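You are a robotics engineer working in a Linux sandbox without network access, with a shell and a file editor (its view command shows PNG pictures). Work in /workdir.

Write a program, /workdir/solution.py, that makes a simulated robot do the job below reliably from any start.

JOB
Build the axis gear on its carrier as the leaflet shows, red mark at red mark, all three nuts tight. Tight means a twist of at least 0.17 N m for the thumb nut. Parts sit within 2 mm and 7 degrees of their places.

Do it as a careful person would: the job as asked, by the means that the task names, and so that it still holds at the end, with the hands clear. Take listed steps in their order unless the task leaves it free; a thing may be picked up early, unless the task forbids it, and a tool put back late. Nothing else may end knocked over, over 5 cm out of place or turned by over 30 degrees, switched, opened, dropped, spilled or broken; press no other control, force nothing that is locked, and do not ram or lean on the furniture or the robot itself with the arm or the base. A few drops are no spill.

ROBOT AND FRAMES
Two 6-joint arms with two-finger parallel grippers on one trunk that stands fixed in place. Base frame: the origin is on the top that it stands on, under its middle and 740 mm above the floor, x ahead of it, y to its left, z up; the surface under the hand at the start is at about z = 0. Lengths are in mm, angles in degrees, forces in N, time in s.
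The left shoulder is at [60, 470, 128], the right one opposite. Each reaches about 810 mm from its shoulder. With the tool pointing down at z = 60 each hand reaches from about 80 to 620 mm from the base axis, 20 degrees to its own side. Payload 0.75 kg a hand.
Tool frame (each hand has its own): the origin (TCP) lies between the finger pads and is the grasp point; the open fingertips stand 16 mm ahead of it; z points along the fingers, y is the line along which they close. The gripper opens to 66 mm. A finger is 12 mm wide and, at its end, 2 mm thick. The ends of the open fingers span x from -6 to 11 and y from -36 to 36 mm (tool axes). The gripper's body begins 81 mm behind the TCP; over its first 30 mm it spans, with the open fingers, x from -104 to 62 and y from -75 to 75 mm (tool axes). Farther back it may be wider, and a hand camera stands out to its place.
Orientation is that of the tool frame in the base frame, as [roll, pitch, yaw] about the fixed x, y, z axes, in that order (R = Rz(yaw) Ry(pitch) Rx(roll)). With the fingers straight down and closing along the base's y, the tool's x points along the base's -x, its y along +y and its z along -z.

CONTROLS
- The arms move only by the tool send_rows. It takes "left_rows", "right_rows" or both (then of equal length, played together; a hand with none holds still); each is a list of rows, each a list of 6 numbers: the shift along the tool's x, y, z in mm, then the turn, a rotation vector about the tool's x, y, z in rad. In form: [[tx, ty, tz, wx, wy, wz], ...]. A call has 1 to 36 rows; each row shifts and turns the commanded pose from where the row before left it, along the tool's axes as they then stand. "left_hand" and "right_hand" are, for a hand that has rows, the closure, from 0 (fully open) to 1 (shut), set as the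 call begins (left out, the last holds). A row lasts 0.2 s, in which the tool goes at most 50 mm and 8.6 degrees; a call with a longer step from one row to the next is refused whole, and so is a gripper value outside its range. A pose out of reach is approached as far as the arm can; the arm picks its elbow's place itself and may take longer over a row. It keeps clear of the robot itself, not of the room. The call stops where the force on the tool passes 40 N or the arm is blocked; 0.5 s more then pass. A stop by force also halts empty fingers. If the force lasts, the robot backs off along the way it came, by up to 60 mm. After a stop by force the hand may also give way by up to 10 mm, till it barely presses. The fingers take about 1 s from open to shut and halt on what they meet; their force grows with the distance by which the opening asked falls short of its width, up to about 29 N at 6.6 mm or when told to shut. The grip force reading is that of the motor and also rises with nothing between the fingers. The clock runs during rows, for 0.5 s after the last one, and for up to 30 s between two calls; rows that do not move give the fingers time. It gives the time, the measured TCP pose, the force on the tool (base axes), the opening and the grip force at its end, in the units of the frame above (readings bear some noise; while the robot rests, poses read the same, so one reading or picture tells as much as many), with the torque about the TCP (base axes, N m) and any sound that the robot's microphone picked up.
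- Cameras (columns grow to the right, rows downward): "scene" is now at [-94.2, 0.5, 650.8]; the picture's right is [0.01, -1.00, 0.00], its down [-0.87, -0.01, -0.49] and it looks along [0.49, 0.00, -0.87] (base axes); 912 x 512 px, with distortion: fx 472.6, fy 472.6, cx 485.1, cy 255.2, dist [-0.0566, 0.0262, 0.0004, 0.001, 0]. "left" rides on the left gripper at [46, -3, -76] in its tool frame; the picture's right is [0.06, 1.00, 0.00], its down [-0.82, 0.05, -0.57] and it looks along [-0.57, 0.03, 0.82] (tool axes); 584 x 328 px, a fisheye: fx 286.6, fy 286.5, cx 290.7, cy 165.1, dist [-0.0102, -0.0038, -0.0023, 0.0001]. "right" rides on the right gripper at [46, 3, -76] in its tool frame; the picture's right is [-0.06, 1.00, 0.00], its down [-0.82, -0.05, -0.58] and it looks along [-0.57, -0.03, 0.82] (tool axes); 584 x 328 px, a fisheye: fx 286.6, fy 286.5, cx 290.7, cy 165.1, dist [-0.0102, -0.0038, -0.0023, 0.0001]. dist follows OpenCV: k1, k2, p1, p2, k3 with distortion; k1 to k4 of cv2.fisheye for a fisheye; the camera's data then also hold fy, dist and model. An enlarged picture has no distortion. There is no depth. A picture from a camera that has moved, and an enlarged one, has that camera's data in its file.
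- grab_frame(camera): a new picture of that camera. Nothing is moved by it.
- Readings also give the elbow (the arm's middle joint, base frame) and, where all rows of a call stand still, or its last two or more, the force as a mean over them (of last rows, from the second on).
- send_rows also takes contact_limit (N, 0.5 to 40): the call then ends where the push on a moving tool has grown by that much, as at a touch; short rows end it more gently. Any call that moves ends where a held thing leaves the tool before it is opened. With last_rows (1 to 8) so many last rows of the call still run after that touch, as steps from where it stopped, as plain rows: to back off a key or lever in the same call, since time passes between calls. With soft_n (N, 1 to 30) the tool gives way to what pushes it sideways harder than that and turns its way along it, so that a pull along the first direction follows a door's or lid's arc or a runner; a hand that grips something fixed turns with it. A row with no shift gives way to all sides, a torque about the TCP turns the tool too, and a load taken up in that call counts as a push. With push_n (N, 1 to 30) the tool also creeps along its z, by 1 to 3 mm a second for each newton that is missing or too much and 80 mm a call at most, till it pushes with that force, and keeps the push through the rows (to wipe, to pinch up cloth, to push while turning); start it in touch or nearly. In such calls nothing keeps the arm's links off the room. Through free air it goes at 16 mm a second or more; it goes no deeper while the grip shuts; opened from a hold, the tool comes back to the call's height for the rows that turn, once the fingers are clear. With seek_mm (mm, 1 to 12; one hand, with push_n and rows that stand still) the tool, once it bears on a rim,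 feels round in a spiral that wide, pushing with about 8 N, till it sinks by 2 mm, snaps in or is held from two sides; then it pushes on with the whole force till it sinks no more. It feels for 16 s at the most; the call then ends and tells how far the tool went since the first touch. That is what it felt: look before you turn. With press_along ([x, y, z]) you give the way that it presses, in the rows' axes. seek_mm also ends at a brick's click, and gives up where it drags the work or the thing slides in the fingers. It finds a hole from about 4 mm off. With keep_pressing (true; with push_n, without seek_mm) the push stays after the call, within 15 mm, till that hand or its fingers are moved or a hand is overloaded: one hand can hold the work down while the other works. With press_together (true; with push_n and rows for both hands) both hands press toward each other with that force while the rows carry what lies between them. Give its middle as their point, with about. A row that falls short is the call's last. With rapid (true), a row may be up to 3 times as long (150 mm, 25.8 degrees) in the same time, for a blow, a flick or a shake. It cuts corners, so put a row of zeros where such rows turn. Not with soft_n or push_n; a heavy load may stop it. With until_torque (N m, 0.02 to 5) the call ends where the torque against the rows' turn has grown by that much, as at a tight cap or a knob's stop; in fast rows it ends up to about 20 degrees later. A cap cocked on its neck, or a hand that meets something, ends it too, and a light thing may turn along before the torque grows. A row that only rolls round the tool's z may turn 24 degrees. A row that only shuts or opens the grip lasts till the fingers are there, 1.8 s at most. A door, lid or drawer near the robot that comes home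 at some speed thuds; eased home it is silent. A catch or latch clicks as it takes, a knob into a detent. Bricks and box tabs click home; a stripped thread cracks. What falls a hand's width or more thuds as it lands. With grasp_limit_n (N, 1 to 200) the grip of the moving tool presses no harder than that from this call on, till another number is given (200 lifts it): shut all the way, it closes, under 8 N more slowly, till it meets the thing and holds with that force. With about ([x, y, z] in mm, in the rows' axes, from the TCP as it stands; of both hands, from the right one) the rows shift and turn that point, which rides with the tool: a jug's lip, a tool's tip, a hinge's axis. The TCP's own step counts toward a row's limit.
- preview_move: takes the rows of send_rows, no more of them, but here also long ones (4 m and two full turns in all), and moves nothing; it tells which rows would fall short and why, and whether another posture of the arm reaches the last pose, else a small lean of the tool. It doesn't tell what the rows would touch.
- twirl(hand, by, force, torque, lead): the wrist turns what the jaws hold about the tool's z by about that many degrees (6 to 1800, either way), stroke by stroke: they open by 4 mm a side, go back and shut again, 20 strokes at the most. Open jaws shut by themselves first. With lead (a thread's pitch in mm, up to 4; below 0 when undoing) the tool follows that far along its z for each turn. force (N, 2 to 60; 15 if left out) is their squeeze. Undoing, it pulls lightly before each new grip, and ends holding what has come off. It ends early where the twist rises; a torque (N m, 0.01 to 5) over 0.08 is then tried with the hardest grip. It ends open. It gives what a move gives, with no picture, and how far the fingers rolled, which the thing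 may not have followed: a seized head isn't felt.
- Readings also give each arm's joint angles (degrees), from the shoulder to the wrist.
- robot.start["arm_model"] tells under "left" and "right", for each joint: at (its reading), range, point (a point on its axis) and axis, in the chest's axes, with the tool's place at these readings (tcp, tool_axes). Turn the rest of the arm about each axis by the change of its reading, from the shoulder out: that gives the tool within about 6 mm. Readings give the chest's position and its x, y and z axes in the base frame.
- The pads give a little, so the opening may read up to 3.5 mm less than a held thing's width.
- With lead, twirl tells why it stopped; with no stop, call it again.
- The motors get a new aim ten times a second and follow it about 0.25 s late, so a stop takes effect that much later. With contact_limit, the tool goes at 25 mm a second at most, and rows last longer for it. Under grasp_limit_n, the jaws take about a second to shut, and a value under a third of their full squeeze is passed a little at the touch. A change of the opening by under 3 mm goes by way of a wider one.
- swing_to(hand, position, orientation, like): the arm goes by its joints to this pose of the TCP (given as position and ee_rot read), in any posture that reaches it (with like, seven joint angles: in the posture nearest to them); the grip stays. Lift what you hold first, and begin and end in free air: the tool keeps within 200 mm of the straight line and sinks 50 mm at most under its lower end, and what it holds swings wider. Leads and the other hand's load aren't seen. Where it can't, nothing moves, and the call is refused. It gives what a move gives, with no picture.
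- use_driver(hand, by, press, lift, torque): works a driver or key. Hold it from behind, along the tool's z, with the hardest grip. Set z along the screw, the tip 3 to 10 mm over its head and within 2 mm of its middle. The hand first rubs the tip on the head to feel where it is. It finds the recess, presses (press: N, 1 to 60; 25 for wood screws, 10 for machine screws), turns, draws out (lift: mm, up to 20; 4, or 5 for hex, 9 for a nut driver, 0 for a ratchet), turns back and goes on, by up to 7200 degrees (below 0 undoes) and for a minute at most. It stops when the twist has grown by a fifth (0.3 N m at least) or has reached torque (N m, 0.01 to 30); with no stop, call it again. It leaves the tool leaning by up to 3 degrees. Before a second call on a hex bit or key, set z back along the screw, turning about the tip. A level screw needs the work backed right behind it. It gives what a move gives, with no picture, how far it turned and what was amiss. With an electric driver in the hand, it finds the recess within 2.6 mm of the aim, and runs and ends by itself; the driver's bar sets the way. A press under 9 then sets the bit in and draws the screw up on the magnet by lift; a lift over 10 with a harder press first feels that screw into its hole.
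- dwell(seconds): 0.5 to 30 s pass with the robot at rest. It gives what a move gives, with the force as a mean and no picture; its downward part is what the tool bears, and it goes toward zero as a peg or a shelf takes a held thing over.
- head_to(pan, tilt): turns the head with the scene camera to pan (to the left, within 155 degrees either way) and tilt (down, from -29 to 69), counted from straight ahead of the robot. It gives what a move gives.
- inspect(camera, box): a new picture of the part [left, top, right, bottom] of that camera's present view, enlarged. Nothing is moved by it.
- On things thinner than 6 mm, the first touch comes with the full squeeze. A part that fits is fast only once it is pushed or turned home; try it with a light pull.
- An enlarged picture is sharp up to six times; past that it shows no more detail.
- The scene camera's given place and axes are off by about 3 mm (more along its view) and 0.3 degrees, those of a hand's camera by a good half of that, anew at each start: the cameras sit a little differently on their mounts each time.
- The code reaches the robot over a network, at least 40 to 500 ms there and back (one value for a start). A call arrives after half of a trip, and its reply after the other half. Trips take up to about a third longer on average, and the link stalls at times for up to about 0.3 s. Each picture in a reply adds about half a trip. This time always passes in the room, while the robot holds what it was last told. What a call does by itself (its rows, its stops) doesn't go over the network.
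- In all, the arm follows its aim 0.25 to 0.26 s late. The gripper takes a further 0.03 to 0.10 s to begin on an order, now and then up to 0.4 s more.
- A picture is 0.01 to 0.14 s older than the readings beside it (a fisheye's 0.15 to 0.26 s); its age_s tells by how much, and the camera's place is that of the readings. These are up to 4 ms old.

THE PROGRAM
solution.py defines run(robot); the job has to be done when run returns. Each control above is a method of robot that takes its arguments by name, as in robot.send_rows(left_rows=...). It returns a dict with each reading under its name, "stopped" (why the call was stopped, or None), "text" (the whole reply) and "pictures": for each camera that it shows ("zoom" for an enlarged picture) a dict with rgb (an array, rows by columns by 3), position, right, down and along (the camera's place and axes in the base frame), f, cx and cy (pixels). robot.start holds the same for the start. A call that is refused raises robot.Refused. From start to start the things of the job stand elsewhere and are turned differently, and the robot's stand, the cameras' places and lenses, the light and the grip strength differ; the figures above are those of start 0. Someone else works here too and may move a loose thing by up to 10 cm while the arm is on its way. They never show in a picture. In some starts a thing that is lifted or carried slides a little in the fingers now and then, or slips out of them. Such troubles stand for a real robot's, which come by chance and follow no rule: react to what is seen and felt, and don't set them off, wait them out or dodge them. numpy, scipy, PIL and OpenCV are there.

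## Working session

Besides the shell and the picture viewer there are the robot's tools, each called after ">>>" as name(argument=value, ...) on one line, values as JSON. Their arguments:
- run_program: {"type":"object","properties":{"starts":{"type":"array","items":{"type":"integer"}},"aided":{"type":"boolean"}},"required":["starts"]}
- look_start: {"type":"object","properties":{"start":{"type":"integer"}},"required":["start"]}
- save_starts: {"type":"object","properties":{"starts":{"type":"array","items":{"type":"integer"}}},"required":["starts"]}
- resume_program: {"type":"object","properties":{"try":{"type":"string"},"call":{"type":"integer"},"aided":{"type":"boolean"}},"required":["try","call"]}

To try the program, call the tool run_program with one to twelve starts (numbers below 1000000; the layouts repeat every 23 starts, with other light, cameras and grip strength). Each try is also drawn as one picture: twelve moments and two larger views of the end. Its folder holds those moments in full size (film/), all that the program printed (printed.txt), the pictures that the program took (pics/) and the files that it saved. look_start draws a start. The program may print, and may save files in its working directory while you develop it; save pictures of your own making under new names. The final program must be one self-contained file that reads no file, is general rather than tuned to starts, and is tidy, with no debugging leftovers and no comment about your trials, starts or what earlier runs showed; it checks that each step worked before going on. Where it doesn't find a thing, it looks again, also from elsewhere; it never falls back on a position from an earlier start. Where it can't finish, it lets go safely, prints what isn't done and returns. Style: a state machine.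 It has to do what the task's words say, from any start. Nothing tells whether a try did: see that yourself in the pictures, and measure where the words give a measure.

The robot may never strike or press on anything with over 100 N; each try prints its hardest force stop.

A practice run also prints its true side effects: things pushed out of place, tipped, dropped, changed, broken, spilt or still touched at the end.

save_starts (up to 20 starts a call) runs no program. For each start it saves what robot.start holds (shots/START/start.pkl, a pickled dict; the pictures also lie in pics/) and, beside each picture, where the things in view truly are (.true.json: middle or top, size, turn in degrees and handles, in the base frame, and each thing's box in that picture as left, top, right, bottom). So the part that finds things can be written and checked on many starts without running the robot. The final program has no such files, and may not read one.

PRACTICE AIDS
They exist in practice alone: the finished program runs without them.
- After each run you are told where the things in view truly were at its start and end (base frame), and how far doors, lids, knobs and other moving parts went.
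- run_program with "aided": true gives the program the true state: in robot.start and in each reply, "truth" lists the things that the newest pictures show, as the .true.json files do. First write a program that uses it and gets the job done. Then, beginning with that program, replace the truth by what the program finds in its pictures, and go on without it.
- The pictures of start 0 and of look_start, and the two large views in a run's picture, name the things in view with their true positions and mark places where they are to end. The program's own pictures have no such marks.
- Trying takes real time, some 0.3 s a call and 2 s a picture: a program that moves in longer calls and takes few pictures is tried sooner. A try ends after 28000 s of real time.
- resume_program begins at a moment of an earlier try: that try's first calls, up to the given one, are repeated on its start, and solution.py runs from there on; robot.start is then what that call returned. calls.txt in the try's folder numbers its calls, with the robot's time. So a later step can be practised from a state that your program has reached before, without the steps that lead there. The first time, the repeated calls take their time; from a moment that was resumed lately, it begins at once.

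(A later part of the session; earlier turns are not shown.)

```bash
cd /workdir; cat src/d_pictures.py src/e_room.py
```

```text
# ---------------------------------------------------------------- pictures

EDGE = 3.0


class View:
    """A picture with its lens and the pose (T) that its camera is taken to have."""

    def __init__(self, picture):
        self.rgb = np.ascontiguousarray(picture['rgb'])
        self.size = np.array(self.rgb.shape[1::-1])
        self.focal = np.array([picture['f'], picture.get('fy', picture['f'])], float)
        self.centre = np.array([picture['cx'], picture['cy']], float)
        self.model, self.dist = picture.get('model'), picture.get('dist')
        axes = np.array([picture['right'], picture['down'], picture['along']], float).T
        self.T = frame(picture['position'], Rotation.from_matrix(axes).as_matrix())
        self.covered = np.zeros(self.rgb.shape[:2], np.uint8)

    @functools.lru_cache(5)
    def tone(self):
        return np.sqrt(self.rgb.astype(np.float32) + 6) * 16

    def project(self, points):
        p = carry(inv(self.T), points)
        if self.model == 'fisheye':
            r = np.maximum(norm(p[..., :2]), 1e-9)
            a = np.arctan2(r, p[..., 2])
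            xy = p[..., :2] * (a * np.polyval(np.r_[self.dist[::-1], 1], a * a) / r)[..., None]
        else:
            xy = p[..., :2] / np.maximum(p[..., 2:], 1e-3)
            if self.model is not None:
                k1, k2, p1, p2, k3 = self.dist
                x, y = xy[..., 0], xy[..., 1]
                r = x * x + y * y
                xy = np.stack([x * k + 2 * p1 * x * y + p2 * (r + 2 * x * x),
                               y * k + p1 * (r + 2 * y * y) + 2 * p2 * x * y], -1)
        return xy * self.focal + self.centre

    def cover(self, points):
        """Blanks the hull of these points out of the picture."""
        hull = cv2.convexHull(np.clip(self.project(points), -3000, 3000).astype(np.int32))
        cv2.fillConvexPoly(self.covered, hull, 255)

    def inside(self, pixels, margin=3):
        ok = ((pixels > margin) & (pixels < self.size - 1 - margin)).all(-1)
        ok &= self.sample(pixels, self.covered) == 0
        if self.model == 'fisheye':
            ok &= norm((pixels - self.centre) / self.focal) < 0.98
        return ok

    def box(self, place, radius, aspect=1.0):
        """The box to enlarge so as to see a ball of that radius."""
        half = np.clip(radius * self.focal[0] / norm(place - self.T[:3, 3]), 24, self.size[1] / 2) * np.array([aspect, 1])
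        middle = np.clip(self.project(np.asarray(place, float)), half, self.size - half)
        return [float(v) for v in np.r_[middle - half, middle + half]]

    @staticmethod
    def sample(pixels, image, blend=cv2.INTER_LINEAR):
        count = pixels.size // 2
        rows = np.zeros((count // 1024 + 1, 1024, 2), np.float32)
        rows.reshape(-1, 2)[:count] = pixels.reshape(-1, 2)
        out = cv2.remap(image, rows, None, blend, borderMode=cv2.BORDER_REPLICATE)
        return out.reshape(-1, *image.shape[2:])[:count].reshape(pixels.shape[:-1] + image.shape[2:])

    def visible_edges(self, bodies, T, others=(), anywhere=False):
        """Edge points and directions, in the frame T, of bodies (shape, pose in T) that nothing hides."""
        placed = [(shape, T @ pose) for shape, pose in bodies]
        eye = self.T[:3, 3]
        points, tangents = [], []
        for shape, pose in placed:
            p, t = shape.edges(carry(inv(pose), eye))
            points.append(carry(pose, p))
            tangents.append(t @ pose[:3, :3].T)
        points, tangents = np.vstack(points), np.vstack(tangents)
        keep = np.flatnonzero(self.inside(self.project(points)) | anywhere)
        for shape, pose in placed + list(others):
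            back = inv(pose)
            keep = keep[~shape.hides(carry(back, points[keep]), carry(back, eye))]
        return carry(inv(T), points[keep]), tangents[keep] @ T[:3, :3]

    def across(self, points, tangents):
        """Pixels of edge points and the picture's directions along and across them."""
        pixels = self.project(points)
        along = unit(self.project(points + 0.05 * tangents) - pixels)
        return pixels, along, along[..., ::-1] * [1, -1]

    def profiles(self, points, tangents, reach):
        """Edge strength on a line across each edge point, for whole pixels from -reach to reach."""
        pixels, along, normal = self.across(points, tangents)
        s = np.arange(-reach - 2, reach + 3)
        grid = (pixels[:, None, None] + normal[:, None, None] * s[:, None, None]
                + along[:, None, None] * np.array([-2, -1, 0, 1, 2])[:, None])
        line = self.sample(grid, self.tone()).mean(2)
        slope = (2 * (line[:, 3:-1] - line[:, 1:-3]) + line[:, 4:] - line[:, :-4]) / 8
        return pixels, normal, norm(slope)

    @functools.lru_cache(6)
    def grain(self, sigma):
        """For each pixel, how clearly an edge runs by and which way (as the doubled angle of its normal)."""
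        smooth = cv2.GaussianBlur(self.tone(), (0, 0), sigma)
        gx, gy = (cv2.Sobel(smooth, cv2.CV_32F, *order) * (max(1.0, sigma) / 8) for order in ((1, 0), (0, 1)))
        xx, yy, xy = (cv2.transform(a * b, np.ones((1, 3))) for a, b in ((gx, gx), (gy, gy), (gx, gy)))
        return cv2.GaussianBlur(np.dstack([xx - yy, 2 * xy]) / (xx + yy + EDGE ** 2)[..., None], (0, 0), sigma)


def spots(reach, cell):
    """Level shifts on a grid within the reach."""
    line = np.arange(-(reach // cell), reach // cell + 1) * cell
    shifts = np.stack(np.meshgrid(line, line, [0.0]), -1).reshape(-1, 3)
    return shifts[norm(shifts) <= reach]


def spun(T, yaws):
    """T turned about the upright by each of the yaws."""
    return [frame(T[:3, 3], turn(UP * yaw) @ T[:3, :3]) for yaw in yaws]


def sweep(view, bodies, poses, shifts, cell, others=(), count=1, apart=6.0):
    """The best of the poses, each tried at all the shifts, with their scores."""
    blur = cell * view.focal[0] / norm(poses[0][:3, 3] + shifts.mean(0) - view.T[:3, 3])
    field = view.grain(round(max(2.0, 1.2 * blur)) / 3)
    scores = np.zeros((len(poses), len(shifts)))
    for pose, score in zip(poses, scores):
        points, tangents = view.visible_edges(bodies, frame(shifts.mean(0)) @ pose, others, anywhere=True)
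        stride = len(points) // 160 + 1
        points, tangents = carry(pose, points[::stride]), tangents[::stride] @ pose[:3, :3].T
        for first in range(0, len(shifts) * (len(points) > 0), 250):
            pixels, _, normal = view.across(points + shifts[first:first + 250, None], tangents)
            a, b = np.moveaxis(view.sample(pixels, field), -1, 0)
            x, y = np.moveaxis(normal, -1, 0)
            score[first:first + 250] = ((a * (x * x - y * y) + b * 2 * x * y) * view.inside(pixels)).mean(1)
    best, found = scores.max(0), []
    while len(found) < count and best.max() > 0:
        k = best.argmax()
        found.append((best[k], frame(shifts[k]) @ poses[scores[:, k].argmax()]))
        best[norm(shifts - shifts[k]) < apart] = 0
    return found


def nearest_edges(strength, width):
    """For each profile the offset and the clearness of its best peak near the middle."""
    reach = strength.shape[1] // 2
    a, b, c = strength[:, :-2], strength[:, 1:-1], strength[:, 2:]
    s = np.arange(1 - reach, reach)
    clear = b * b / (b * b + EDGE ** 2) * ((b >= a) & (b > c))
    best = (clear * b ** 0.3 * np.exp(-0.5 * (s / width[:, None]) ** 2)).argmax(1)
    k = np.arange(len(best))
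    a, b, c = a[k, best], b[k, best], c[k, best]
    return s[best] + np.clip(0.5 * (a - c) / np.minimum(a - 2 * b + c, -1e-6), -0.5, 0.5), clear[k, best]


class Fit:
    """The pose T of some bodies that lays their edges on those of the views."""

    def __init__(self, views, bodies, start, spread, others=(), widths=(2.0, 1.0, 0.5, 0.25), prior=None):
        T, prior = start, start if prior is None else prior
        hold = np.diag(1 / np.maximum(np.asarray(spread, float), 1e-3) ** 2)
        self.T, self.share, self.count, self.info = T, 0.0, 0, hold
        for width in widths:
            seen = [(view, *view.visible_edges(bodies, T, others)) for view in views]
            seen = [item for item in seen if len(item[1]) > 3]
            if not seen:
                return
            for _ in range(3):
                J, r, clear, tolerance = map(np.concatenate, zip(*(self.match(*item, T, width) for item in seen)))
                step, offset = np.zeros(6), step_between(prior, T)
                for _ in range(4):
                    agree = clear / (1 + ((r - J @ step) / tolerance) ** 2) ** 2
                    w = agree / (2 * tolerance) ** 2
                    self.info = J.T @ (J * w[:, None]) + hold
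                    step = np.linalg.solve(self.info, J.T @ (w * r) - hold @ offset)
                T = nudge(T, step)
        self.T, self.share, self.count = T, float(agree.mean()), len(agree)

    @staticmethod
    def match(view, points, tangents, T, width):
        world = carry(T, points)
        scale = view.focal[0] / norm(world - view.T[:3, 3])
        width = np.maximum(width * scale, 1.0)
        pixels, normal, strength = view.profiles(world, tangents @ T[:3, :3].T, int(2 * width.max()) + 2)
        offset, clear = nearest_edges(strength, width)
        J = np.stack([((view.project(carry(nudge(T, d), points)) - pixels) * normal).sum(1) / 0.01
                      for d in np.eye(6) * 0.01], 1)
        return J, offset, clear, width * 0.8


def best_fit(view, kind, poses, shifts, spread, others):
    """The best fit of a part, begun from the first of the poses, which is the likeliest, and from those that a sweep finds."""
    spread = np.array(spread) * [1, 1, 1, 1, 1, bool(kind.period)]
    starts = poses[:1] + [T for _, T in sweep(view, kind.body, poses, shifts, 1, others, count=3, apart=3)]
    fits = [Fit([view], kind.body, T, spread, others, (1.5, 0.7, 0.3, 0.2)) for T in starts]
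    return max(fits, key=lambda fit: fit.share - norm(step_between(poses[0], fit.T).reshape(2, 3)) @ [0.007, 0.004])
# ---------------------------------------------------------------- the table and what stands on it

HUES = {'wood': (0, 0), 'grey': (-0.18, 0.27), 'gold': (0.09, -0.74), 'blue': (-0.61, 0.84),
        'red': (0.93, 0.15), 'green': (-1.05, -0.24)}
COLOUR_BITS = {colour: 1 << k for k, colour in enumerate([*HUES, 'black'])}
SHOULDERS = {'left': np.array([60.0, 470.0, 128.0]), 'right': np.array([60.0, -470.0, 128.0])}
OWN_POSTS = np.array([[x, y, radius, top] for x, y, _ in SHOULDERS.values() for radius, top in ((103, 5), (71, 175))]
                     + [[0, 0, 56, 12], [0, 0, 46, 92], [0, 0, 24, 700]])
TRAY_HOLES_Z = 4.0


def level(points, z=0.0):
    return np.c_[points[:, :2], np.full(len(points), z)]


def upright(T, z=None):
    """T stood straight, at the height z if that is given."""
    return frame([T[0, 3], T[1, 3], T[2, 3] if z is None else z], yaw=yaw_of(T))


def colours_of(view, wood):
    """For each pixel, a bit for each colour that it may show, judged against the wood. Dull steel and shiny black overlap."""
    shade = np.log((cv2.GaussianBlur(view.rgb.astype(np.float32), (0, 0), 1.0) + 4) / np.float32(wood + 4))
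    hue, light = shade[..., [0, 2]] - shade[..., 1:2], shade[..., 1]
    nearest = np.argmin([norm(hue - np.float32(known)) for known in HUES.values()], 0)
    masks = {colour: nearest == k for k, colour in enumerate(HUES)}
    masks['black'], masks['grey'] = masks['grey'] & (light < -0.45), masks['grey'] & (light > -0.9)
    return sum(mask * np.uint8(COLOUR_BITS[colour]) for colour, mask in masks.items())


def close_colours(view):
    """The colours of a hand camera's view, whose warmest quarter is taken to be wood."""
    rgb = view.rgb[::4, ::4].reshape(-1, 3).astype(float)
    warmth = (rgb[:, 0] - rgb[:, 2]) / (rgb[:, 1] + 30) - view.covered[::4, ::4].ravel()
    return colours_of(view, np.median(rgb[warmth >= np.percentile(warmth, 75)], 0))


def coloured(view, colour, points):
    """Whether each point shows that colour."""
    pixels = view.project(points)
    return (view.sample(pixels, view.colours, cv2.INTER_NEAREST) & COLOUR_BITS[colour] > 0) & view.inside(pixels)


def streak(view, kind, T):
    """The pose near T of a shiny lying rod, whose edges are lost in reflections, by the streak of its colour; or None."""
    half = np.array([kind.part.height / 2, kind.part.radius])
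    around = level(grid(*(half + [9, 6]), 0.7), 1.3 * half[1])
    for _ in range(4):
        hits = coloured(view, kind.colour, carry(T, around))
        points = around[hits, :2] @ [1, 1j]
        if len(points) < 50:
            return None
        middle = points.mean()
        T = T @ frame([middle.real, middle.imag, 0], yaw=np.angle(((points - middle) ** 2).sum(), deg=True) / 2)
    off = np.abs(around[:, :2])
    core, ends, halo = (off < half * [1, 0.4]).all(1), off[:, 0] > 0.7 * half[0], (off > half + 3).any(1)
    return T if min(hits[core].mean(), hits[core & ends].mean() + 0.1) - 3 * hits[halo].mean() > 0.55 else None


def turned_to_mark(views, T):
    """The ring's pose turned by whole holes so that its red mark lies at -x, and how plain the mark is."""
    marks = np.array([heading(180 + a) * 65 + UP * 25 for a in np.arange(-2.5, 2.6, 0.5)])
    poses = [nudge(T, [0, 0, 0, 0, 0, k * RING.period]) for k in range(7)]
    redness = np.zeros(7)
    for view in views:
        pixels = view.project(np.array([carry(pose, marks) for pose in poses]))
        rgb = view.sample(pixels, view.rgb).astype(float) + 4
        red = np.log(rgb[..., 0] * rgb[..., 2] / rgb[..., 1] ** 2)
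        redness = np.maximum(redness, ((red - np.median(red)) * view.inside(pixels)).max(1))
    return poses[redness.argmax()], np.diff(np.sort(redness))[-1]


class Thing:
    """A thing of a kind at its pose T."""

    def __init__(self, kind, T, score=1.0):
        self.kind, self.T, self.score = kind, T, score

    @property
    def place(self):
        return self.T[:3, 3]

    @property
    def middle(self):
        return carry(self.T, UP * self.kind.height / 2)

    @property
    def hull(self):
        return carry(self.T, self.kind.shape.points)

    @property
    def posts(self):
        if self.kind is LEAFLET:
            points = carry(self.T, level(grid(148.5, 207.5, 20) + [148.5, 0]))
            return np.c_[points[:, :2], np.full(len(points), 10.0), points[:, 2] + 10]
        own = self.kind.shape.posts
        tops = carry(self.T, own[:, [0, 1, 3]])
        return np.c_[tops[:, :2], own[:, 2], tops[:, 2]]

    def matches(self, other):
        return other.kind is self.kind and norm(other.place - self.place) < 5

    def clashes(self, other):
        a, b = self.posts, other.posts
        return (norm(a[:, None, :2] - b[:, :2]) < a[:, 2:3] + b[:, 2] - 4).any()


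class Room:
    """What is known of the table: the base, the fixed things, the loose parts and those built in.

    Mirages are parts that a close look did not bear out; mishaps are the arms and grips that have just failed.
    """

    def __init__(self):
        self.base = self.camera_error = None
        self.fixtures, self.loose, self.built = [], [], []
        self.strangers, self.sides = np.zeros((0, 4)), {}
        self.mirages, self.mishaps = [], []

    @property
    def things(self):
        return [self.base] + self.fixtures + self.loose + self.built

    def posts(self, without=None):
        return np.vstack([OWN_POSTS, self.strangers] + [thing.posts for thing in self.things if thing is not without])

    def floor(self, kind, place):
        """The height at which a part rests at that place."""
        trays = [thing for thing in self.fixtures if thing.kind is TRAY]
        on_tray = any((np.abs(carry(inv(tray.T), place)[:2]) < [63, 108]).all() for tray in trays)
        return on_tray * (TRAY_HOLES_Z if kind in (PIN, SLEEVE, NUT) else TRAY.height)

    @contextlib.contextmanager
    def moved(self, part, thing):
        """The room as it would be with that thing in the part's stead."""
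        loose = self.loose
        self.loose = [thing if other is part else other for other in loose]
        yield
        self.loose = loose

    def on_base(self, thing):
        return (np.abs(carry(inv(self.base.T), thing.place)[:2]) < 80).all()

    def screens(self, place, reach, without=None):
        """The bodies near a place, which may hide what is looked for there."""
        return [(thing.kind.shape, thing.T) for thing in self.things
                if thing is not without and norm(thing.place[:2] - place[:2]) < reach + thing.kind.radius]

    def assembly(self):
        """The base with the parts built in, as bodies in its frame."""
        return BASE.body + [(thing.kind.shape, inv(self.base.T) @ thing.T) for thing in self.built]


class Search:
    """Finds loose parts in some views; each view is searched at its share of the places on the table."""
    TABLE = level(grid(345, 600, 1.5) + [315, 0])

    def __init__(self, room, views):
        self.room, self.views = room, views
        places = self.TABLE[(self.TABLE[:, 1] < room.sides['left']) & (self.TABLE[:, 1] > -room.sides['right'])]
        places = places[norm(places - room.base.place) > 80]
        off_middle = np.array([np.abs(view.project(places + UP * 15) / view.size - 0.5).max(1) for view in views])
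        self.shares = [places[(off_middle.min(0) < 0.5) & (off_middle.argmin(0) == k)] for k in range(len(views))]

    def candidates(self, kind):
        """Everything that looks like a part of this kind."""
        found = []
        cell = 3 if kind.radius > 15 else 1.5
        yaws = np.arange(0, kind.period, min(30.0, (200 if kind.radius > 30 else 300) / kind.radius)) if kind.period else [0]
        for view, places in zip(self.views, self.shares):
            places = places[::1 if cell < 2 else 3]
            places = places[coloured(view, kind.colour, places + kind.face[0])]
            places = places[coloured(view, kind.colour, places[:, None] + kind.face[::2]).mean(1) > 0.55]
            if len(places):
                for score, T in sweep(view, kind.body, spun(frame(), yaws), places, cell, count=8, apart=kind.radius * 1.5):
                    if score > 0.2:
                        found += self.closer(view, kind, upright(T, self.room.floor(kind, T[:3, 3])), yaws)
        return found

    def closer(self, view, kind, T, yaws):
        """A list with the part near T, if a closer study bears it out."""
        lying = streak(view, kind, T) if kind in SHINY_RODS else None
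        if lying is not None:
            return [Thing(kind, lying, 0.58)]
        near = sweep(view, kind.body, spun(T, [0] if kind.radius > 30 else yaws), spots(6 + round(T[2, 3] / 2), 1), 1)
        if not near or near[0][0] < 0.3:
            return []
        views = [other for other in self.views if other.inside(other.project(carry(T, kind.face))).any()]
        fit = Fit(views, kind.body, near[0][1], [3, 3, 0.3, 0.1, 0.1, 8 if kind.period else 0.01], widths=(1.5, 0.7))
        T = upright(fit.T, T[2, 3])
        score = max((score for other in views for score, _ in sweep(other, kind.body, [T], spots(0, 1), 1)), default=0)
        face = np.max([coloured(other, kind.colour, carry(T, kind.face)) for other in views or [view]], 0)
        if score < 0.45 or face.mean() < 0.5:
            return []
        return [Thing(kind, turned_to_mark(views, T)[0] if kind is RING else T, score)]

    def add_parts(self, wanted):
        """Adds to the loose parts, the plainest first, till there are as many of each sort as are wanted."""
        room = self.room
        kinds = [kind for kind in [*dict.fromkeys(wanted), *FALLEN] if kind.part in wanted]
        found = [thing for kind in kinds for thing in self.candidates(kind)]
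        for thing in found:
            thing.score -= 0.05 * (thing.kind in FALLEN) + 0.12 * sum(map(thing.matches, room.mirages))
        for thing in sorted(found, key=lambda thing: -thing.score):
            taken = [other for other in room.loose if other.kind.part is thing.kind.part]
            if len(taken) < wanted.count(thing.kind.part) and thing.score > 0.3 and not any(map(thing.clashes, room.loose)):
                room.loose.append(thing)
        return found


class Glance(Search):
    """A search in one picture of a hand camera."""

    def __init__(self, room, view):
        for thing in room.things:
            if thing.kind is not TRAY:
                view.cover(thing.hull)
        view.colours = close_colours(view)
        super().__init__(room, [view])

    def find_part(self, kind):
        """Adds one more part of that sort, if one is to be seen. It is then no stranger any more."""
        room, known = self.room, len(self.room.loose)
        self.add_parts([kind] * (1 + sum(thing.kind.part is kind for thing in room.loose)))
        for part in room.loose[known:]:
            room.strangers = room.strangers[norm(room.strangers[:, :2] - part.place[:2]) > kind.radius + kind.height + 10]


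class Survey(Search):
    """A search of the whole table, in a picture of the scene camera and enlarged tiles of it."""
    TILES = [np.array([x, y, 15.0]) for x in (120, 300, 510) for y in (-400, -135, 135, 400)]

    def __init__(self, room, whole, tiles):
        self.room, self.whole, self.views = room, whole, tiles
        wood = np.median(whole.sample(whole.project(level(grid(200, 400, 15) + [300, 0])), whole.rgb), 0)
        if room.base is None:
            self.find_base()
        for view in [whole] + tiles:
            view.T, view.colours = inv(room.camera_error) @ view.T, colours_of(view, wood)
        self.find_sides()
        self.find_fixtures()
        super().__init__(room, tiles)
        self.shares = [places[whole.inside(whole.project(places))] for places in self.shares]

    def find_base(self):
        """Finds the base, and by it how far the camera's given pose is off."""
        found = sweep(self.whole, BASE.body, spun(frame([290, 0, 0]), range(-18, 19, 6)), spots(240, 4), 4, count=3, apart=30)
        spread = [5, 5, 4, 0.3, 0.3, 5]
        for _, start in found:
            rough = Fit([self.whole], BASE.body, start, spread, widths=(4, 2, 1))
            fit = Fit(self.views, BASE.body, rough.T, spread, widths=(4, 2, 1, 0.5))
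            if fit.share > 0.3:
                self.room.base = Thing(BASE, upright(fit.T, 0))
                self.room.camera_error = fit.T @ inv(self.room.base.T)
                return
        raise Trouble('the base is not to be seen')

    def find_fixtures(self):
        self.room.fixtures = []
        beside = frame(self.room.base.place + [0, -240, 0])
        for score, T in sweep(self.whole, TRAY.body, spun(beside, range(-24, 25, 3)), spots(120, 4), 4):
            fit = Fit(self.views, TRAY.body, T, [5, 5, 0.3, 0.1, 0.1, 5], widths=(4, 2, 1))
            if fit.share > 0.3:
                self.room.fixtures.append(Thing(TRAY, upright(fit.T, 0), fit.share))
        leaning = frame([520, 0, 2], turn([0, -63, 0]))
        for score, T in sweep(self.whole, LEAFLET.body, spun(leaning, range(-24, 25, 3)), level(grid(110, 280, 7)), 7):
            fit = Fit([self.whole], LEAFLET.body, T, [3, 9, 9, 4, 2, 2], widths=(8, 4, 2))
            self.room.fixtures.append(Thing(LEAFLET, fit.T, score))
            self.whole.cover(self.room.fixtures[-1].hull)

    def find_sides(self):
        """How far the table reaches to either side; a wall may stand there."""
        rows = np.array([[[x, y, 0.0] for y in range(0, 1000, 5)] for x in range(300, 601, 30)])
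        for side, sign in (('left', 1), ('right', -1)):
            wood = coloured(self.whole, 'wood', rows * [1, sign, 1])
            stretch = cv2.erode(wood.astype(np.uint8), np.ones((1, 7), np.uint8))
            self.room.sides[side] = np.median((stretch * rows[..., 1]).max(1)) + 15

    def find_parts(self, wanted):
        """Finds the loose parts anew, but for those on the base."""
        self.room.loose = [thing for thing in self.room.loose if self.room.on_base(thing)]
        return self.add_parts(wanted)

    def find_strangers(self):
        """Posts for whatever else is not wood, as tall as the picture allows."""
        view = self.whole
        for thing in self.room.things:
            view.cover(np.vstack([thing.hull + shift for shift in spots(7, 7)]))
        for x, y, radius, top in OWN_POSTS:
            view.cover(np.vstack([level(circle(1.1 * radius + 10, (x, y)), z) for z in (0, min(top, 175))]))
        places = level(grid(290, 600, 9) + [330, 0])
        heights = np.arange(0, 91, 6)
        pixels = view.project(places[:, None] + heights[:, None] * UP)
        solid = ~coloured(view, 'wood', places[:, None] + heights[:, None] * UP) & view.inside(pixels)
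        tops = np.cumprod(solid, 1).sum(1) * 6.0
        self.room.strangers = np.c_[places[:, :2], np.full(len(places), 7.0), tops][tops > 6]
```

```bash
cd /workdir; cat src/f_arm.py src/g_plan.py
```

```text
# ---------------------------------------------------------------- arms

UPPER_ARM, FOREARM, HAND_LENGTH = float(np.hypot(300, 60)), 300.0, 200.0
KINK = bearing([300, 60])
JOINT_RANGE = np.array([[-170, -98, 24, -60, 15, -166], [170, 66, 170, 60, 120, 166]], float)
JAW = 66.0
DOWNWARD = np.diag([-1.0, 1.0, -1.0])
STILL = [0.0] * 6
PIVOT = np.array([4.0, 0.0, 0.0])
RUN_UP = np.array([0.85, 1.0, 1.0, -1.3, 1.2, 1.6])
SAG = np.array([[0, 0, 0], [0.03, -0.9, 0], [-0.75, 0.35, 0], [0, 0, 0.2], [0.2, -0.4, 0], [0, 0, 0]])
DRAG = np.array([0.22, 0.35, 0.48, 0.15, 0.2, 0.3])
DOUBT = 1.5


# Cross-sections of a finger: z, x from and to, and y from and to (outward from its pad).
FINGER = np.array([[15.5, -0.5, 9.7, 0, 2], [0, -5.5, 12, 0, 8], [-20, -13, 17, 1.5, 17], [-43, -22, 23, 4, 24],
                   [-55, -26, 28, 6, 27], [-72, -26, 28, 6, 27]])


def finger_section(z, side, opening, margin=0.0):
    """Corners, in the tool frame, of a finger's cross-section."""
    x0, x1, y0, y1 = (np.interp(-z, -FINGER[:, 0], FINGER[:, k]) + margin * (-1) ** k for k in (1, 2, 3, 4))
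    return np.array([[x, side * (opening / 2 + y), z] for x, y in ((x0, y0), (x1, y0), (x1, y1), (x0, y1))])


def tool_pose(place, yaw=0.0, lean=0.0):
    """Fingers down, the camera looking along yaw; lean swings the fingertips that way."""
    return frame(place, turn([0, 0, yaw]) @ turn([0, -lean, 0]) @ DOWNWARD)


def raised(T, height):
    return frame(T[:3, 3] + UP * height, T[:3, :3])


def lag(q, way):
    """How far the command must lie beyond joints q that arrive briskly from the given side."""
    reach = UPPER_ARM * np.sin(np.radians(q[1] + KINK)) + FOREARM * np.sin(np.radians(q[1] + q[2]))
    return SAG @ [1, reach / 500, q[3] / 30] + DRAG * way


class Arm:
    """One arm. Joint vectors are in the motors' readings; poses are true ones unless called read."""
    ERROR_SPREAD = np.array([0.7, 0.7, 0.7, 3, 3, 3, 6, 6, 4, 2, 2, 2, 0.25, 0.25, 0.25])

    def __init__(self, robot, side):
        self.robot, self.side = robot, side
        self.sign = 1 if side == 'right' else -1
        self.shoulder = SHOULDERS[side]
        self.errors = np.zeros(15)
        self.sightings = []
        self.take(robot.start)
        self.lens = robot.start['pictures'][side]
        self.mount = inv(self.read) @ View(self.lens).T
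        self.closure, self.wall, self.habit = 0.0, np.inf, np.zeros(6)
        self.forget()
        self.lose_track()

    # kinematics

    def forward(self, q):
        s = self.sign
        base = turn([0, 0, s * q[0]])
        fore = base @ turn([0, q[1] + q[2], 0])
        hand = fore @ turn([0, 0, s * q[3]]) @ turn([0, q[4], 0]) @ turn([0, 0, s * q[5]])
        elbow = self.shoulder + base @ turn([0, q[1] + KINK, 0])[:, 2] * UPPER_ARM
        return frame(elbow + fore[:, 2] * FOREARM + hand[:, 2] * HAND_LENGTH, hand)

    def backward(self, T):
        """Joints of the elbow-up posture at T, or None."""
        wrist = T[:3, 3] - HAND_LENGTH * T[:3, 2] - self.shoulder
        cosine = (wrist @ wrist - UPPER_ARM ** 2 - FOREARM ** 2) / (2 * UPPER_ARM * FOREARM)
        if abs(cosine) > 1:
            return None
        bend = np.arccos(cosine)
        upper = bearing([wrist[2], norm(wrist[:2])]) - bearing([UPPER_ARM + FOREARM * cosine, FOREARM * np.sin(bend)])
        q = [bearing(wrist), upper - KINK, np.degrees(bend) + KINK]
        hand = (turn([0, 0, q[0]]) @ turn([0, q[1] + q[2], 0])).T @ T[:3, :3]
        q += [bearing(hand[:, 2]), np.degrees(np.arccos(hand[2, 2])), bearing([-hand[2, 0], hand[2, 1]])]
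        return np.array(q) * [self.sign, 1, 1, self.sign, 1, self.sign]

    def pose_at(self, q, errors=None):
        errors = self.errors if errors is None else errors
        return frame(errors[6:9]) @ self.forward(q + errors[:6])

    def camera_at(self, q, errors=None):
        errors = self.errors if errors is None else errors
        return nudge(self.pose_at(q, errors) @ self.mount, errors[9:])

    def joints_for(self, T, roll=None):
        """Joints that bring the tool to T (or to its place and axis, with this roll); None if out of range."""
        q = self.backward(frame(-self.errors[6:9]) @ T)
        if q is None:
            return None
        q -= self.errors[:6]
        q[5] = wrap(q[5]) if roll is None else roll
        return q if self.allows(q) else None

    def allows(self, q):
        """Whether the joints are in range and the elbow keeps off the wall at this arm's side."""
        elbow = abs(self.shoulder[1]) - UPPER_ARM * np.sin(np.radians(q[1] + KINK)) * np.sin(np.radians(q[0]))
        return elbow < self.wall - 55 and ((q >= JOINT_RANGE[0]) & (q <= JOINT_RANGE[1])).all()

    @property
    def pose(self):
        return self.pose_at(self.q)

    # readings

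    def take(self, reply):
        side = self.side
        self.reply, self.width = reply, reply[side + '_grip_width']
        self.push, self.twist = reply[side + '_contact_force'][2], reply[side + '_torque'][2]
        axes = Rotation.from_euler('xyz', reply[side + '_ee_rot'], degrees=True).as_matrix()
        self.read = frame(reply[side + '_position'], axes)
        q = np.delete(reply[side + '_joint angles'], 2)
        T = self.forward(q)
        J = np.stack([step_between(T, self.forward(q + d)) / 0.01 for d in np.eye(6) * 0.01], 1)
        self.q = q + np.linalg.solve(J.T @ J + np.eye(6), J.T @ step_between(T, self.read))

    def look(self, place, radius):
        """A picture of the hand camera once the arm is at rest, enlarged to a ball of that radius."""
        self.take(self.robot.dwell(seconds=0.5))
        lens = View(self.lens)
        lens.T = self.camera_at(self.q)
        view = View(self.robot.inspect(camera=self.side, box=lens.box(place, radius))['pictures']['zoom'])
        view.q, view.offset = self.q, inv(self.forward(self.q) @ self.mount) @ view.T
        view.T = self.camera_at(view.q) @ view.offset
        for side in (-1, 1):
            for levels in ((16.5, 0), (0, -20), (-20, -43), (-43, -55, -62)):
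                view.cover(carry(self.pose, np.vstack([finger_section(z, side, self.width, 0.8) for z in levels])))
        return view

    def calibrate(self, view, seen, base):
        """Improves the arm's errors by a view that shows the base, whose pose is known, at the pose seen."""
        self.sightings.append((view.q, view.offset @ inv(view.T) @ seen))

        def misfit(errors):
            steps = [step_between(base, self.camera_at(q, errors) @ T) for q, T in self.sightings[-24:]]
            return np.r_[np.ravel(steps / np.array([0.5, 0.5, 0.7, 0.2, 0.2, 0.2])), errors / self.ERROR_SPREAD]
        self.errors = least_squares(misfit, self.errors, loss='soft_l1', f_scale=2.0, max_nfev=12).x

    # moves

    def solve(self, T, roll=None):
        q = self.joints_for(T, roll)
        if q is None:
            raise Trouble('a pose is out of reach')
        return q

    def line(self, start, goal, stride):
        """Joint vectors along the straight line from one to another, with a shorter first and last step."""
        A, B = self.pose_at(start), self.pose_at(goal)
        swing = max(norm(step_between(A, B)[3:]), np.abs(goal - start)[[0, 5]].max())
        steps = max(norm(B[:3, 3] - A[:3, 3]) / stride, swing / min(stride / 2.5, 18))
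        shares = np.r_[0.5, np.ones(int(steps)), 0.5] if steps > 0.6 else np.ones(1)
        path = []
        for k in np.cumsum(shares)[:-1] / shares.sum():
            z = unit(A[:3, 2] * (1 - k) + B[:3, 2] * k)
            y = unit(np.cross(z, [1, 0, 0]))
            T = frame(A[:3, 3] * (1 - k) + B[:3, 3] * k, np.c_[np.cross(y, z), y, z])
            between = start * (1 - k) + goal * k
            q = self.joints_for(T, between[5])
            path.append(between if q is None else q)
        return path + [goal]

    def path(self, poses, stride, start=None):
        """Joint vectors through the poses in straight lines, with a pause at each corner."""
        path = [self.aim if start is None else start]
        for q in map(self.solve, poses):
            if np.abs(q - path[-1]).max() > 0.01:
                path += path[1:][-1:] + self.line(path[-1], q, stride)
        return path[1:] or path

    def swoop(self, goal, rise, stride, beyond=0.0):
        """A path from rise above the goal down through it, on which each joint always arrives from the same side."""
        heights = np.linspace(rise, -beyond, max(3, int((rise + beyond) / stride) + 1) + 1)
        down, bottom = np.array([self.solve(raised(goal, height)) for height in heights]), self.solve(goal)
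        idle = np.abs(bottom - down[0]) < 0.6
        down[:, idle] = bottom[idle]
        here = self.pose_at(self.aim)
        short = goal[2, 3] + rise - here[2, 3]
        up = self.path([raised(here, short)], 25.0) if short > 3 else []
        return up + [down[0] - idle * RUN_UP * k for k in (1, 1, 0.67, 0.33)] + list(down)

    @property
    def roll(self):
        """The wrist's aim, counted clockwise from above."""
        return self.sign * self.aim[5]

    def orbit(self, places, rolls):
        """A path on which the upright hand has the middle of its pads at these places, with these rolls."""
        centred = [self.solve(tool_pose(place), self.sign * roll) for place, roll in zip(places, rolls)]
        return [self.solve(self.pose_at(q) @ frame(-PIVOT), q[5]) for q in centred]

    def stroke(self, roll, sink, stride):
        """A path that rolls the hand about its pads up to that roll, sinking meanwhile."""
        shares = np.linspace(0, 1, int(abs(roll - self.roll) / stride) + 2)[1:]
        start = carry(self.pose_at(self.aim), PIVOT)
        return self.orbit(start - np.outer(shares, UP * sink), self.roll + shares * (roll - self.roll))

    def hop(self, place, roll):
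        """A path that rolls the hand back through the air; its pads always come down on the place in the same way."""
        shares = np.linspace(0, 1, max(4, int(abs(roll + 92 - self.roll) / 23) + 1) + 1)[1:]
        start, back = carry(self.pose_at(self.aim), PIVOT), np.array([3, 2, 1, 0])
        rising = start + np.outer(np.minimum(1, shares * len(shares) / 3.5), place + UP * 12 - start)
        return self.orbit([*rising, *(place + np.outer(back, UP * 3.3))],
                          [*(self.roll + shares * (roll + 92 - self.roll)), *(roll + 23 * back)])

    def rows(self, path, dragging):
        """Rows that lead the joints along the path, each commanded ahead by its lag."""
        rows = []
        for q in path:
            self.way = np.where(np.abs(q - self.aim) > 0.04, np.sign(q - self.aim), self.way) * dragging
            self.aim = q
            goal = self.forward(q + lag(q, self.way) + self.trim)
            step = step_between(self.command, goal)
            for left in range(int(max(norm(step[:3]) / 120, norm(step[3:]) / 24)) + 1, 0, -1):
                step = step_between(self.command, goal) / left
                rows.append([*map(float, step[:3]), *map(float, np.radians(step[3:]))])
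                self.command = nudge(self.command, step)
        return rows

    def open_to(self, opening):
        """Sets the opening that the next call begins with."""
        self.closure = float(np.clip(1 - opening / JAW, 0, 1))

    def play(self, rows, **options):
        """Plays the rows. Tells whether nothing stopped them."""
        for first in range(0, len(rows), 36):
            orders = {self.side + '_rows': rows[first:first + 36], self.side + '_hand': self.closure}
            self.take(self.robot.send_rows(**orders, **options))
            if self.reply['stopped'] or 'out of reach' in self.reply['text']:
                self.lose_track()
                return False
        return True

    def follow(self, path, dragging=True, **options):
        self.parked = False
        rows = self.rows(path, dragging)
        long = any(norm(np.array(row[:3])) > 49 or norm(np.array(row[3:])) > 0.147 for row in rows)
        return self.play(rows, rapid=bool(long), **options)

    def go(self, path, dragging=True):
        if not self.follow(path, dragging):
            raise Trouble(f'the {self.side} arm was stopped: {self.reply["stopped"]}')

    def grip(self, opening):
        self.open_to(opening)
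        self.play([STILL])

    def lose_track(self):
        """Guesses the command from where the arm stands, after a call that left it unknown."""
        self.way, self.on_track, self.parked = np.zeros(6), False, False
        self.aim = np.clip(self.q, JOINT_RANGE[0] + 1, JOINT_RANGE[1] - 1)
        self.command = self.forward(self.q + lag(self.q, self.way) + self.trim)

    def regain_track(self):
        """Makes the command known again by naming a pose outright. The hand must be in free air."""
        T = self.forward(self.aim + lag(self.aim, self.way) + self.trim)
        angles = Rotation.from_matrix(T[:3, :3]).as_euler('xyz', degrees=True)
        self.take(self.robot.swing_to(hand=self.side, position=T[:3, 3].tolist(), orientation=angles.tolist(),
                                      like=np.insert(self.aim, 2, 0).tolist()))
        self.command, self.on_track = T, True

    def miss(self, point):
        """How far a point of the tool has come to rest from its aim."""
        return carry(self.pose, point) - carry(self.pose_at(self.aim), point)

    def forget(self, doubt=DOUBT):
        """Drops the trim, which holds for one place only; doubt is how far the next miss counts against its scatter."""
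        self.trim, self.doubt = self.habit, doubt

    def mend(self):
        """Takes what the joints fell short of their aim into the next command, and a share of it into all later ones."""
        short, gain = self.aim - self.q, self.doubt / (self.doubt + 1)
        if self.doubt == DOUBT:
            self.habit = self.habit + 0.3 * np.clip(short, -1, 1)
        self.trim, self.doubt = self.trim + gain * short, gain + 0.15
# ---------------------------------------------------------------- grips and ways

TIP = FINGER[0, 0]
PAD = np.array([4.5, 0, TIP - 5])
CRUISE = 64.0
BRUSHING = 40.0
PALM = np.vstack([level(grid(28, 73, 15) + [-2, 0], -69), level(grid(10, 22, 12) + [52, 0], -65),
                  level(grid(35, 45, 18) + [-69, 0], -81), level(resample(rectangle(90, 76) + [-15, 0], 20)[0], -105)]
                 + [level(circle(55, count=16), z) for z in (-150, -200, -240)])


@functools.lru_cache(None)
def hand_points(opening):
    """Points on the outside of the hand, in the tool frame."""
    sections = [finger_section(z, side, opening) for z in (TIP, 10, 4, -3, -10, -18, -27, -36, -46, -57) for side in (-1, 1)]
    return np.vstack([PALM] + sections + [level(resample(section[:, :2], 7, 4)[0], section[0, 2]) for section in sections])


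def clearance(points, posts, far=30.0):
    """The least distance of the points from the posts."""
    low, high = points.min(0) - far, points.max(0) + far
    posts = posts[((posts[:, :2] + posts[:, 2:3] > low[:2]) & (posts[:, :2] - posts[:, 2:3] < high[:2])).all(1)
                  & (posts[:, 3] > low[2])]
    points = points[points[:, 2] < posts[:, 3].max(initial=-far) + far]
    beside = norm(points[:, None, :2] - posts[:, :2]) - posts[:, 2]
    above = points[:, 2:] - posts[:, 3]
    return np.where((beside > 0) & (above > 0), np.hypot(beside, above), np.maximum(beside, above)).min(initial=far)


class Grip:
    """A way to hold a part: the tool's pose T in the part's frame, with the fingertips depth below its top."""

    def __init__(self, kind, width, opening, depth, point=MIDDLE, yaw=0, lean=0, pad=4.5):
        self.width, self.opening, self.lean, self.depth = width, opening, lean, depth
        T = tool_pose(MIDDLE, yaw, lean)
        tips = carry(T, finger_section(TIP, 1, 0))[:, 2].min()
        self.T = frame(np.r_[(point - carry(T, [pad, 0, TIP - depth / 2]))[:2], kind.height - depth - tips], T[:3, :3])


def rod_grips(kind, width, depth, along):
    """Grips for a lying rod: steep ones that can stand it up, and others that only move it."""
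    return ([Grip(kind, width, width + 13, depth, heading(0) * along, 180 * (lean > 0), lean) for lean in STEEP_LEANS]
            + [Grip(kind, width, width + 8, depth - 2, heading(0) * x, yaw, lean)
               for x in {0, along * 1.8} for yaw in (0, 180) for lean in LEANS[:7]]
            + [Grip(kind, kind.part.height, kind.part.height + 10, depth - 1, MIDDLE, yaw, lean)
               for yaw in (90, 270) for lean in LEANS[:7]])


LEANS = (0, -10, 10, -20, 20, -30, 30, -40, 40)
STEEP_LEANS = (-25, -33, -41, 42, 50)
GRIPS = {
    RING: [Grip(RING, 5, 14, 9.5, heading(a) * 65, a + side, lean)
           for a in range(0, 360, 20) for side in (-90, 90) for lean in LEANS[:5]],
    SLEEVE: [Grip(SLEEVE, 13.9, 25, 14, lean=lean, pad=4) for lean in LEANS],
    PIN: [Grip(PIN, 11.9, 23, 15, lean=lean, pad=4) for lean in LEANS],
    COVER: [Grip(COVER, 22, 34, 12, yaw=yaw, lean=lean) for yaw in range(0, 120, 20) for lean in LEANS],
    NUT: [Grip(NUT, 21.8, 33, 10, lean=lean, pad=4) for lean in LEANS],
    **{cam: [Grip(cam, 25.6, 37, 7.5, yaw=yaw, lean=lean) for yaw in range(0, 360, 30) for lean in LEANS]
       for cam in (GOLD_CAM, BLACK_CAM)},
    **{disc: [Grip(disc, 31, 42, 7.5, heading(0) * 14, yaw, lean) for yaw in (0, 180) for lean in LEANS[:7]]
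       for disc in (BLUE_DISC, RED_DISC)},
    LYING_SLEEVE: rod_grips(LYING_SLEEVE, 13.9, 12, 6),
    LYING_PIN: rod_grips(LYING_PIN, 11.9, 10.5, 9),
    LYING_NUT: rod_grips(LYING_NUT, 21.8, 18, 8),
    INVERTED_NUT: [Grip(INVERTED_NUT, 13.9, 30, 13, lean=lean) for lean in STEEP_LEANS + LEANS[:3]]}

# Heights over the base of a part's underside: where it first meets something, and where it is let go.
ENTRY = {RING: BOSS_Z, GOLD_CAM: SHAFT_Z, BLACK_CAM: SHAFT_Z, BLUE_DISC: BOSS_Z + 10, RED_DISC: BOSS_Z + 20,
         SLEEVE: STUD_Z, PIN: BOSS_Z + 20, COVER: STUD_Z, NUT: STUD_Z}
LET_GO = {RING: SEAT_Z, GOLD_CAM: 59, BLACK_CAM: 59, BLUE_DISC: BOSS_Z, RED_DISC: BOSS_Z + 10,
          SLEEVE: BOSS_Z + 5, PIN: SEAT_Z + 6, COVER: COVER_Z, NUT: STUD_Z - 4}


def turns(kind):
    """The turns about its axis that leave a part the same."""
    return [frame(yaw=a) for a in np.arange(0, 360, 360 if kind is RING else kind.period or 15)]


def awkwardness(arm, T, opening, posts, top, wanted):
    """What speaks against bringing the tool down to T from the height top: infinite if it cannot be done."""
    if abs(T[2, 1]) > 0.2 or T[2, 2] > -0.3:
        return np.inf
    q, above = arm.joints_for(T), arm.joints_for(raised(T, max(top - T[2, 3], 40)))
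    if q is None or above is None or abs(q[5]) > 158:
        return np.inf
    room, palm = clearance(carry(T, hand_points(opening)), posts), carry(T, PALM)[:, 2].min() - 4
    if room < -3 or palm < 1:
        return np.inf
    cramp = 16 * max(0, 1 - min(room, palm) / wanted) ** 2 + BRUSHING * (room < 1)
    return cramp + (max(0, 55 - above[2]) / 15) ** 2 + (q[3] / 25) ** 2 + (q[5] / 200) ** 2


class Plan:
    """One carry of a part: by which arm and grip, with which turn of it, and to which pose.

    A relay ends on the table, where the part is then the thing rest.
    """

    def __init__(self, arm, part, grip, taking, goal, cost, rest=None):
        self.arm, self.part, self.grip, self.taking = arm, part, grip, taking
        self.goal, self.cost, self.rest = goal, cost, rest


def cheapest(plans):
    return min((plan for plan in plans if plan and plan.cost < np.inf), key=lambda plan: plan.cost, default=None)


def best_pose(arm, grip, poses, opening, posts, top, wanted):
    """The least awkward of the part's poses for that grip, with its cost."""
    return min(((awkwardness(arm, T @ grip.T, opening, posts, top, wanted), T) for T in poses), key=lambda option: option[0])


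def pickups(room, arms, part):
    """Every arm and grip that can take the part, with the cost and the turn, the cheapest first."""
    posts, found = room.posts(part), []
    poses = [part.T @ turned for turned in turns(part.kind)]
    for arm in arms:
        for grip in GRIPS[part.kind]:
            cost, T = best_pose(arm, grip, poses, grip.opening, posts, part.place[2] + 70, 8)
            if cost < np.inf:
                cost += (grip.lean / 20) ** 2 + 4 * room.mishaps.count((arm, grip))
                found.append((cost, arm, grip, inv(part.T) @ T))
    return sorted(found, key=lambda way: way[0])


def plan_fitting(room, part, seat, ways):
    """The best carry of the part straight to its seat, or None."""
    kind, posts, plans = part.kind, room.posts(part), []
    poses = [raised(seat, LET_GO[kind] - seat[2, 3]) @ turned for turned in turns(kind)]
    for cost, arm, grip, taking in ways:
        if not (kind is NUT and grip.lean):
            more, T = best_pose(arm, grip, poses, grip.width + 5, posts, 105 + grip.T[2, 3], 5)
            reach = norm(seat[:2, 3] - arm.shoulder[:2])
            more += (grip.lean / 15) ** 2 + (reach / 400) ** 2 + (kind is NUT) * (max(0, reach - 530) / 8) ** 2
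            plans.append(Plan(arm, part, grip, taking, raised(T, seat[2, 3] - T[2, 3]), cost + more))
    return cheapest(plans)


def plan_relay(room, arms, part, seat, ways, state):
    """The best carry of the part to a free spot, where it rests in that state and the work can go on; or None."""
    kind, posts = part.kind, room.posts(part)
    fitter = min(arms, key=lambda arm: norm(seat[:3, 3] - arm.shoulder))
    places = level(grid(150, 330, 20) + [270, 0])
    free = np.array([(norm(posts[:, :2] - place[:2]) - posts[:, 2]).min() for place in places]) - state.radius
    rolls = turns(kind) if state is kind else turns(kind.part)
    plans = []
    for cost, arm, grip, taking in ways[:6]:
        strain = sum((np.maximum(norm(places - other.shoulder) - 430, 0) / 60) ** 2 for other in (arm, fitter))
        merit = strain + (np.maximum(45 - free, 0) / 12) ** 2 + np.where(free < 12, np.inf, 0)
        for _ in range(8 if kind in FALLEN else 3):
            k = merit.argmin()
            outward = bearing(places[k] - arm.shoulder)
            for yaw in range(0, 360 if state is RING else int(state.period), 45) or [0]:
                rest = Thing(state, frame(places[k], yaw=outward + yaw))
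                poses = [rest.T @ (turned if state is kind else state.pose @ turned @ inv(kind.pose)) for turned in rolls]
                more, T = best_pose(arm, grip, poses, grip.opening, posts, 70, 8)
                more += merit[k] + (state in FALLEN) * (wrap(yaw) / 40) ** 2
                plans.append(Plan(arm, part, grip, taking, T, cost + more, rest))
            merit[norm(places - places[k]) < 50] = np.inf
    done = []
    for plan in sorted((plan for plan in plans if plan.cost < np.inf), key=lambda plan: plan.cost)[:12]:
        with room.moved(part, plan.rest):
            onward = plan_carry(room, arms, plan.rest, seat, detour=state is not kind)
        if onward:
            plan.cost += 4 + onward.cost
            done.append(plan)
        if len(done) == (1 if state in FALLEN else 3):
            break
    return cheapest(done)


def plan_carry(room, arms, part, seat, detour=True):
    """The best next carry of the part, or None. A detour only brings it to a handier place."""
    kind, ways = part.kind, pickups(room, arms, part)
    if kind in FALLEN:
        plan = plan_relay(room, arms, part, seat, [way for way in ways if way[2].lean in STEEP_LEANS], kind.righted)
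    else:
        plan = plan_fitting(room, part, seat, ways)
    if detour and (plan is None or (plan.cost > 14 and kind not in FALLEN)):
        return cheapest([plan, plan_relay(room, arms, part, seat, ways, kind)])
    return plan


def reachable_height(arm, T, height):
    """T raised to that height, or as near to it as the arm reaches."""
    for rise in np.arange(height - T[2, 3], 0, -10):
        if arm.joints_for(raised(T, rise)) is not None:
            return raised(T, rise)
    return T


def clear_of_pole(T):
    return frame(unit(T[:3, 3] * [1, 1, 0]) * max(0, 160 - norm(T[:2, 3]))) @ T


def route(arm, start, goal, points, posts):
    """Poses that lead the hand, whose outside the points are, up, across and down to the goal."""
    best = (2.0, None)
    hub = tool_pose([290, -170 * arm.sign, 0], 50 * arm.sign)
    floors = [max(T[2, 3], T[2, 3] + CRUISE - carry(T, points)[:, 2].min()) for T in (start, goal)]
    rises = sorted(((a, b) for a in (0, 25, 50, 90, 140) for b in (0, 25, 50, 90, 140)), key=sum)
    for vias in ([], [hub]):
        for rise in rises:
            first, last = (reachable_height(arm, T, floor + more) for T, floor, more in zip((start, goal), floors, rise))
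            poses = [first, clear_of_pole(first), *(raised(T, max(floors) + max(rise)) for T in vias), clear_of_pole(last), last]
            corners = [arm.joints_for(T) for T in poses]
            if any(q is None for q in corners):
                continue
            room = 14.0
            for q in (q for a, b in zip(corners, corners[1:]) for q in arm.line(a, b, 25.0)):
                room = min(room, clearance(carry(arm.pose_at(q), points), posts, 14.0) * arm.allows(q))
                if room < best[0] + 1:
                    break
            else:
                best = room, poses + [goal]
                if room >= 13:
                    return best[1]
    if best[1] is None:
        raise Trouble('no free way leads there')
    return best[1]


def free_rise(T, points, posts, least):
    """How far above T the hand is free to sway."""
    low = posts[posts[:, 3] < 150]
    return next(rise for rise in np.arange(least, least + 300, 4) if clearance(carry(raised(T, rise), points), low, 9.0) > 8)
```

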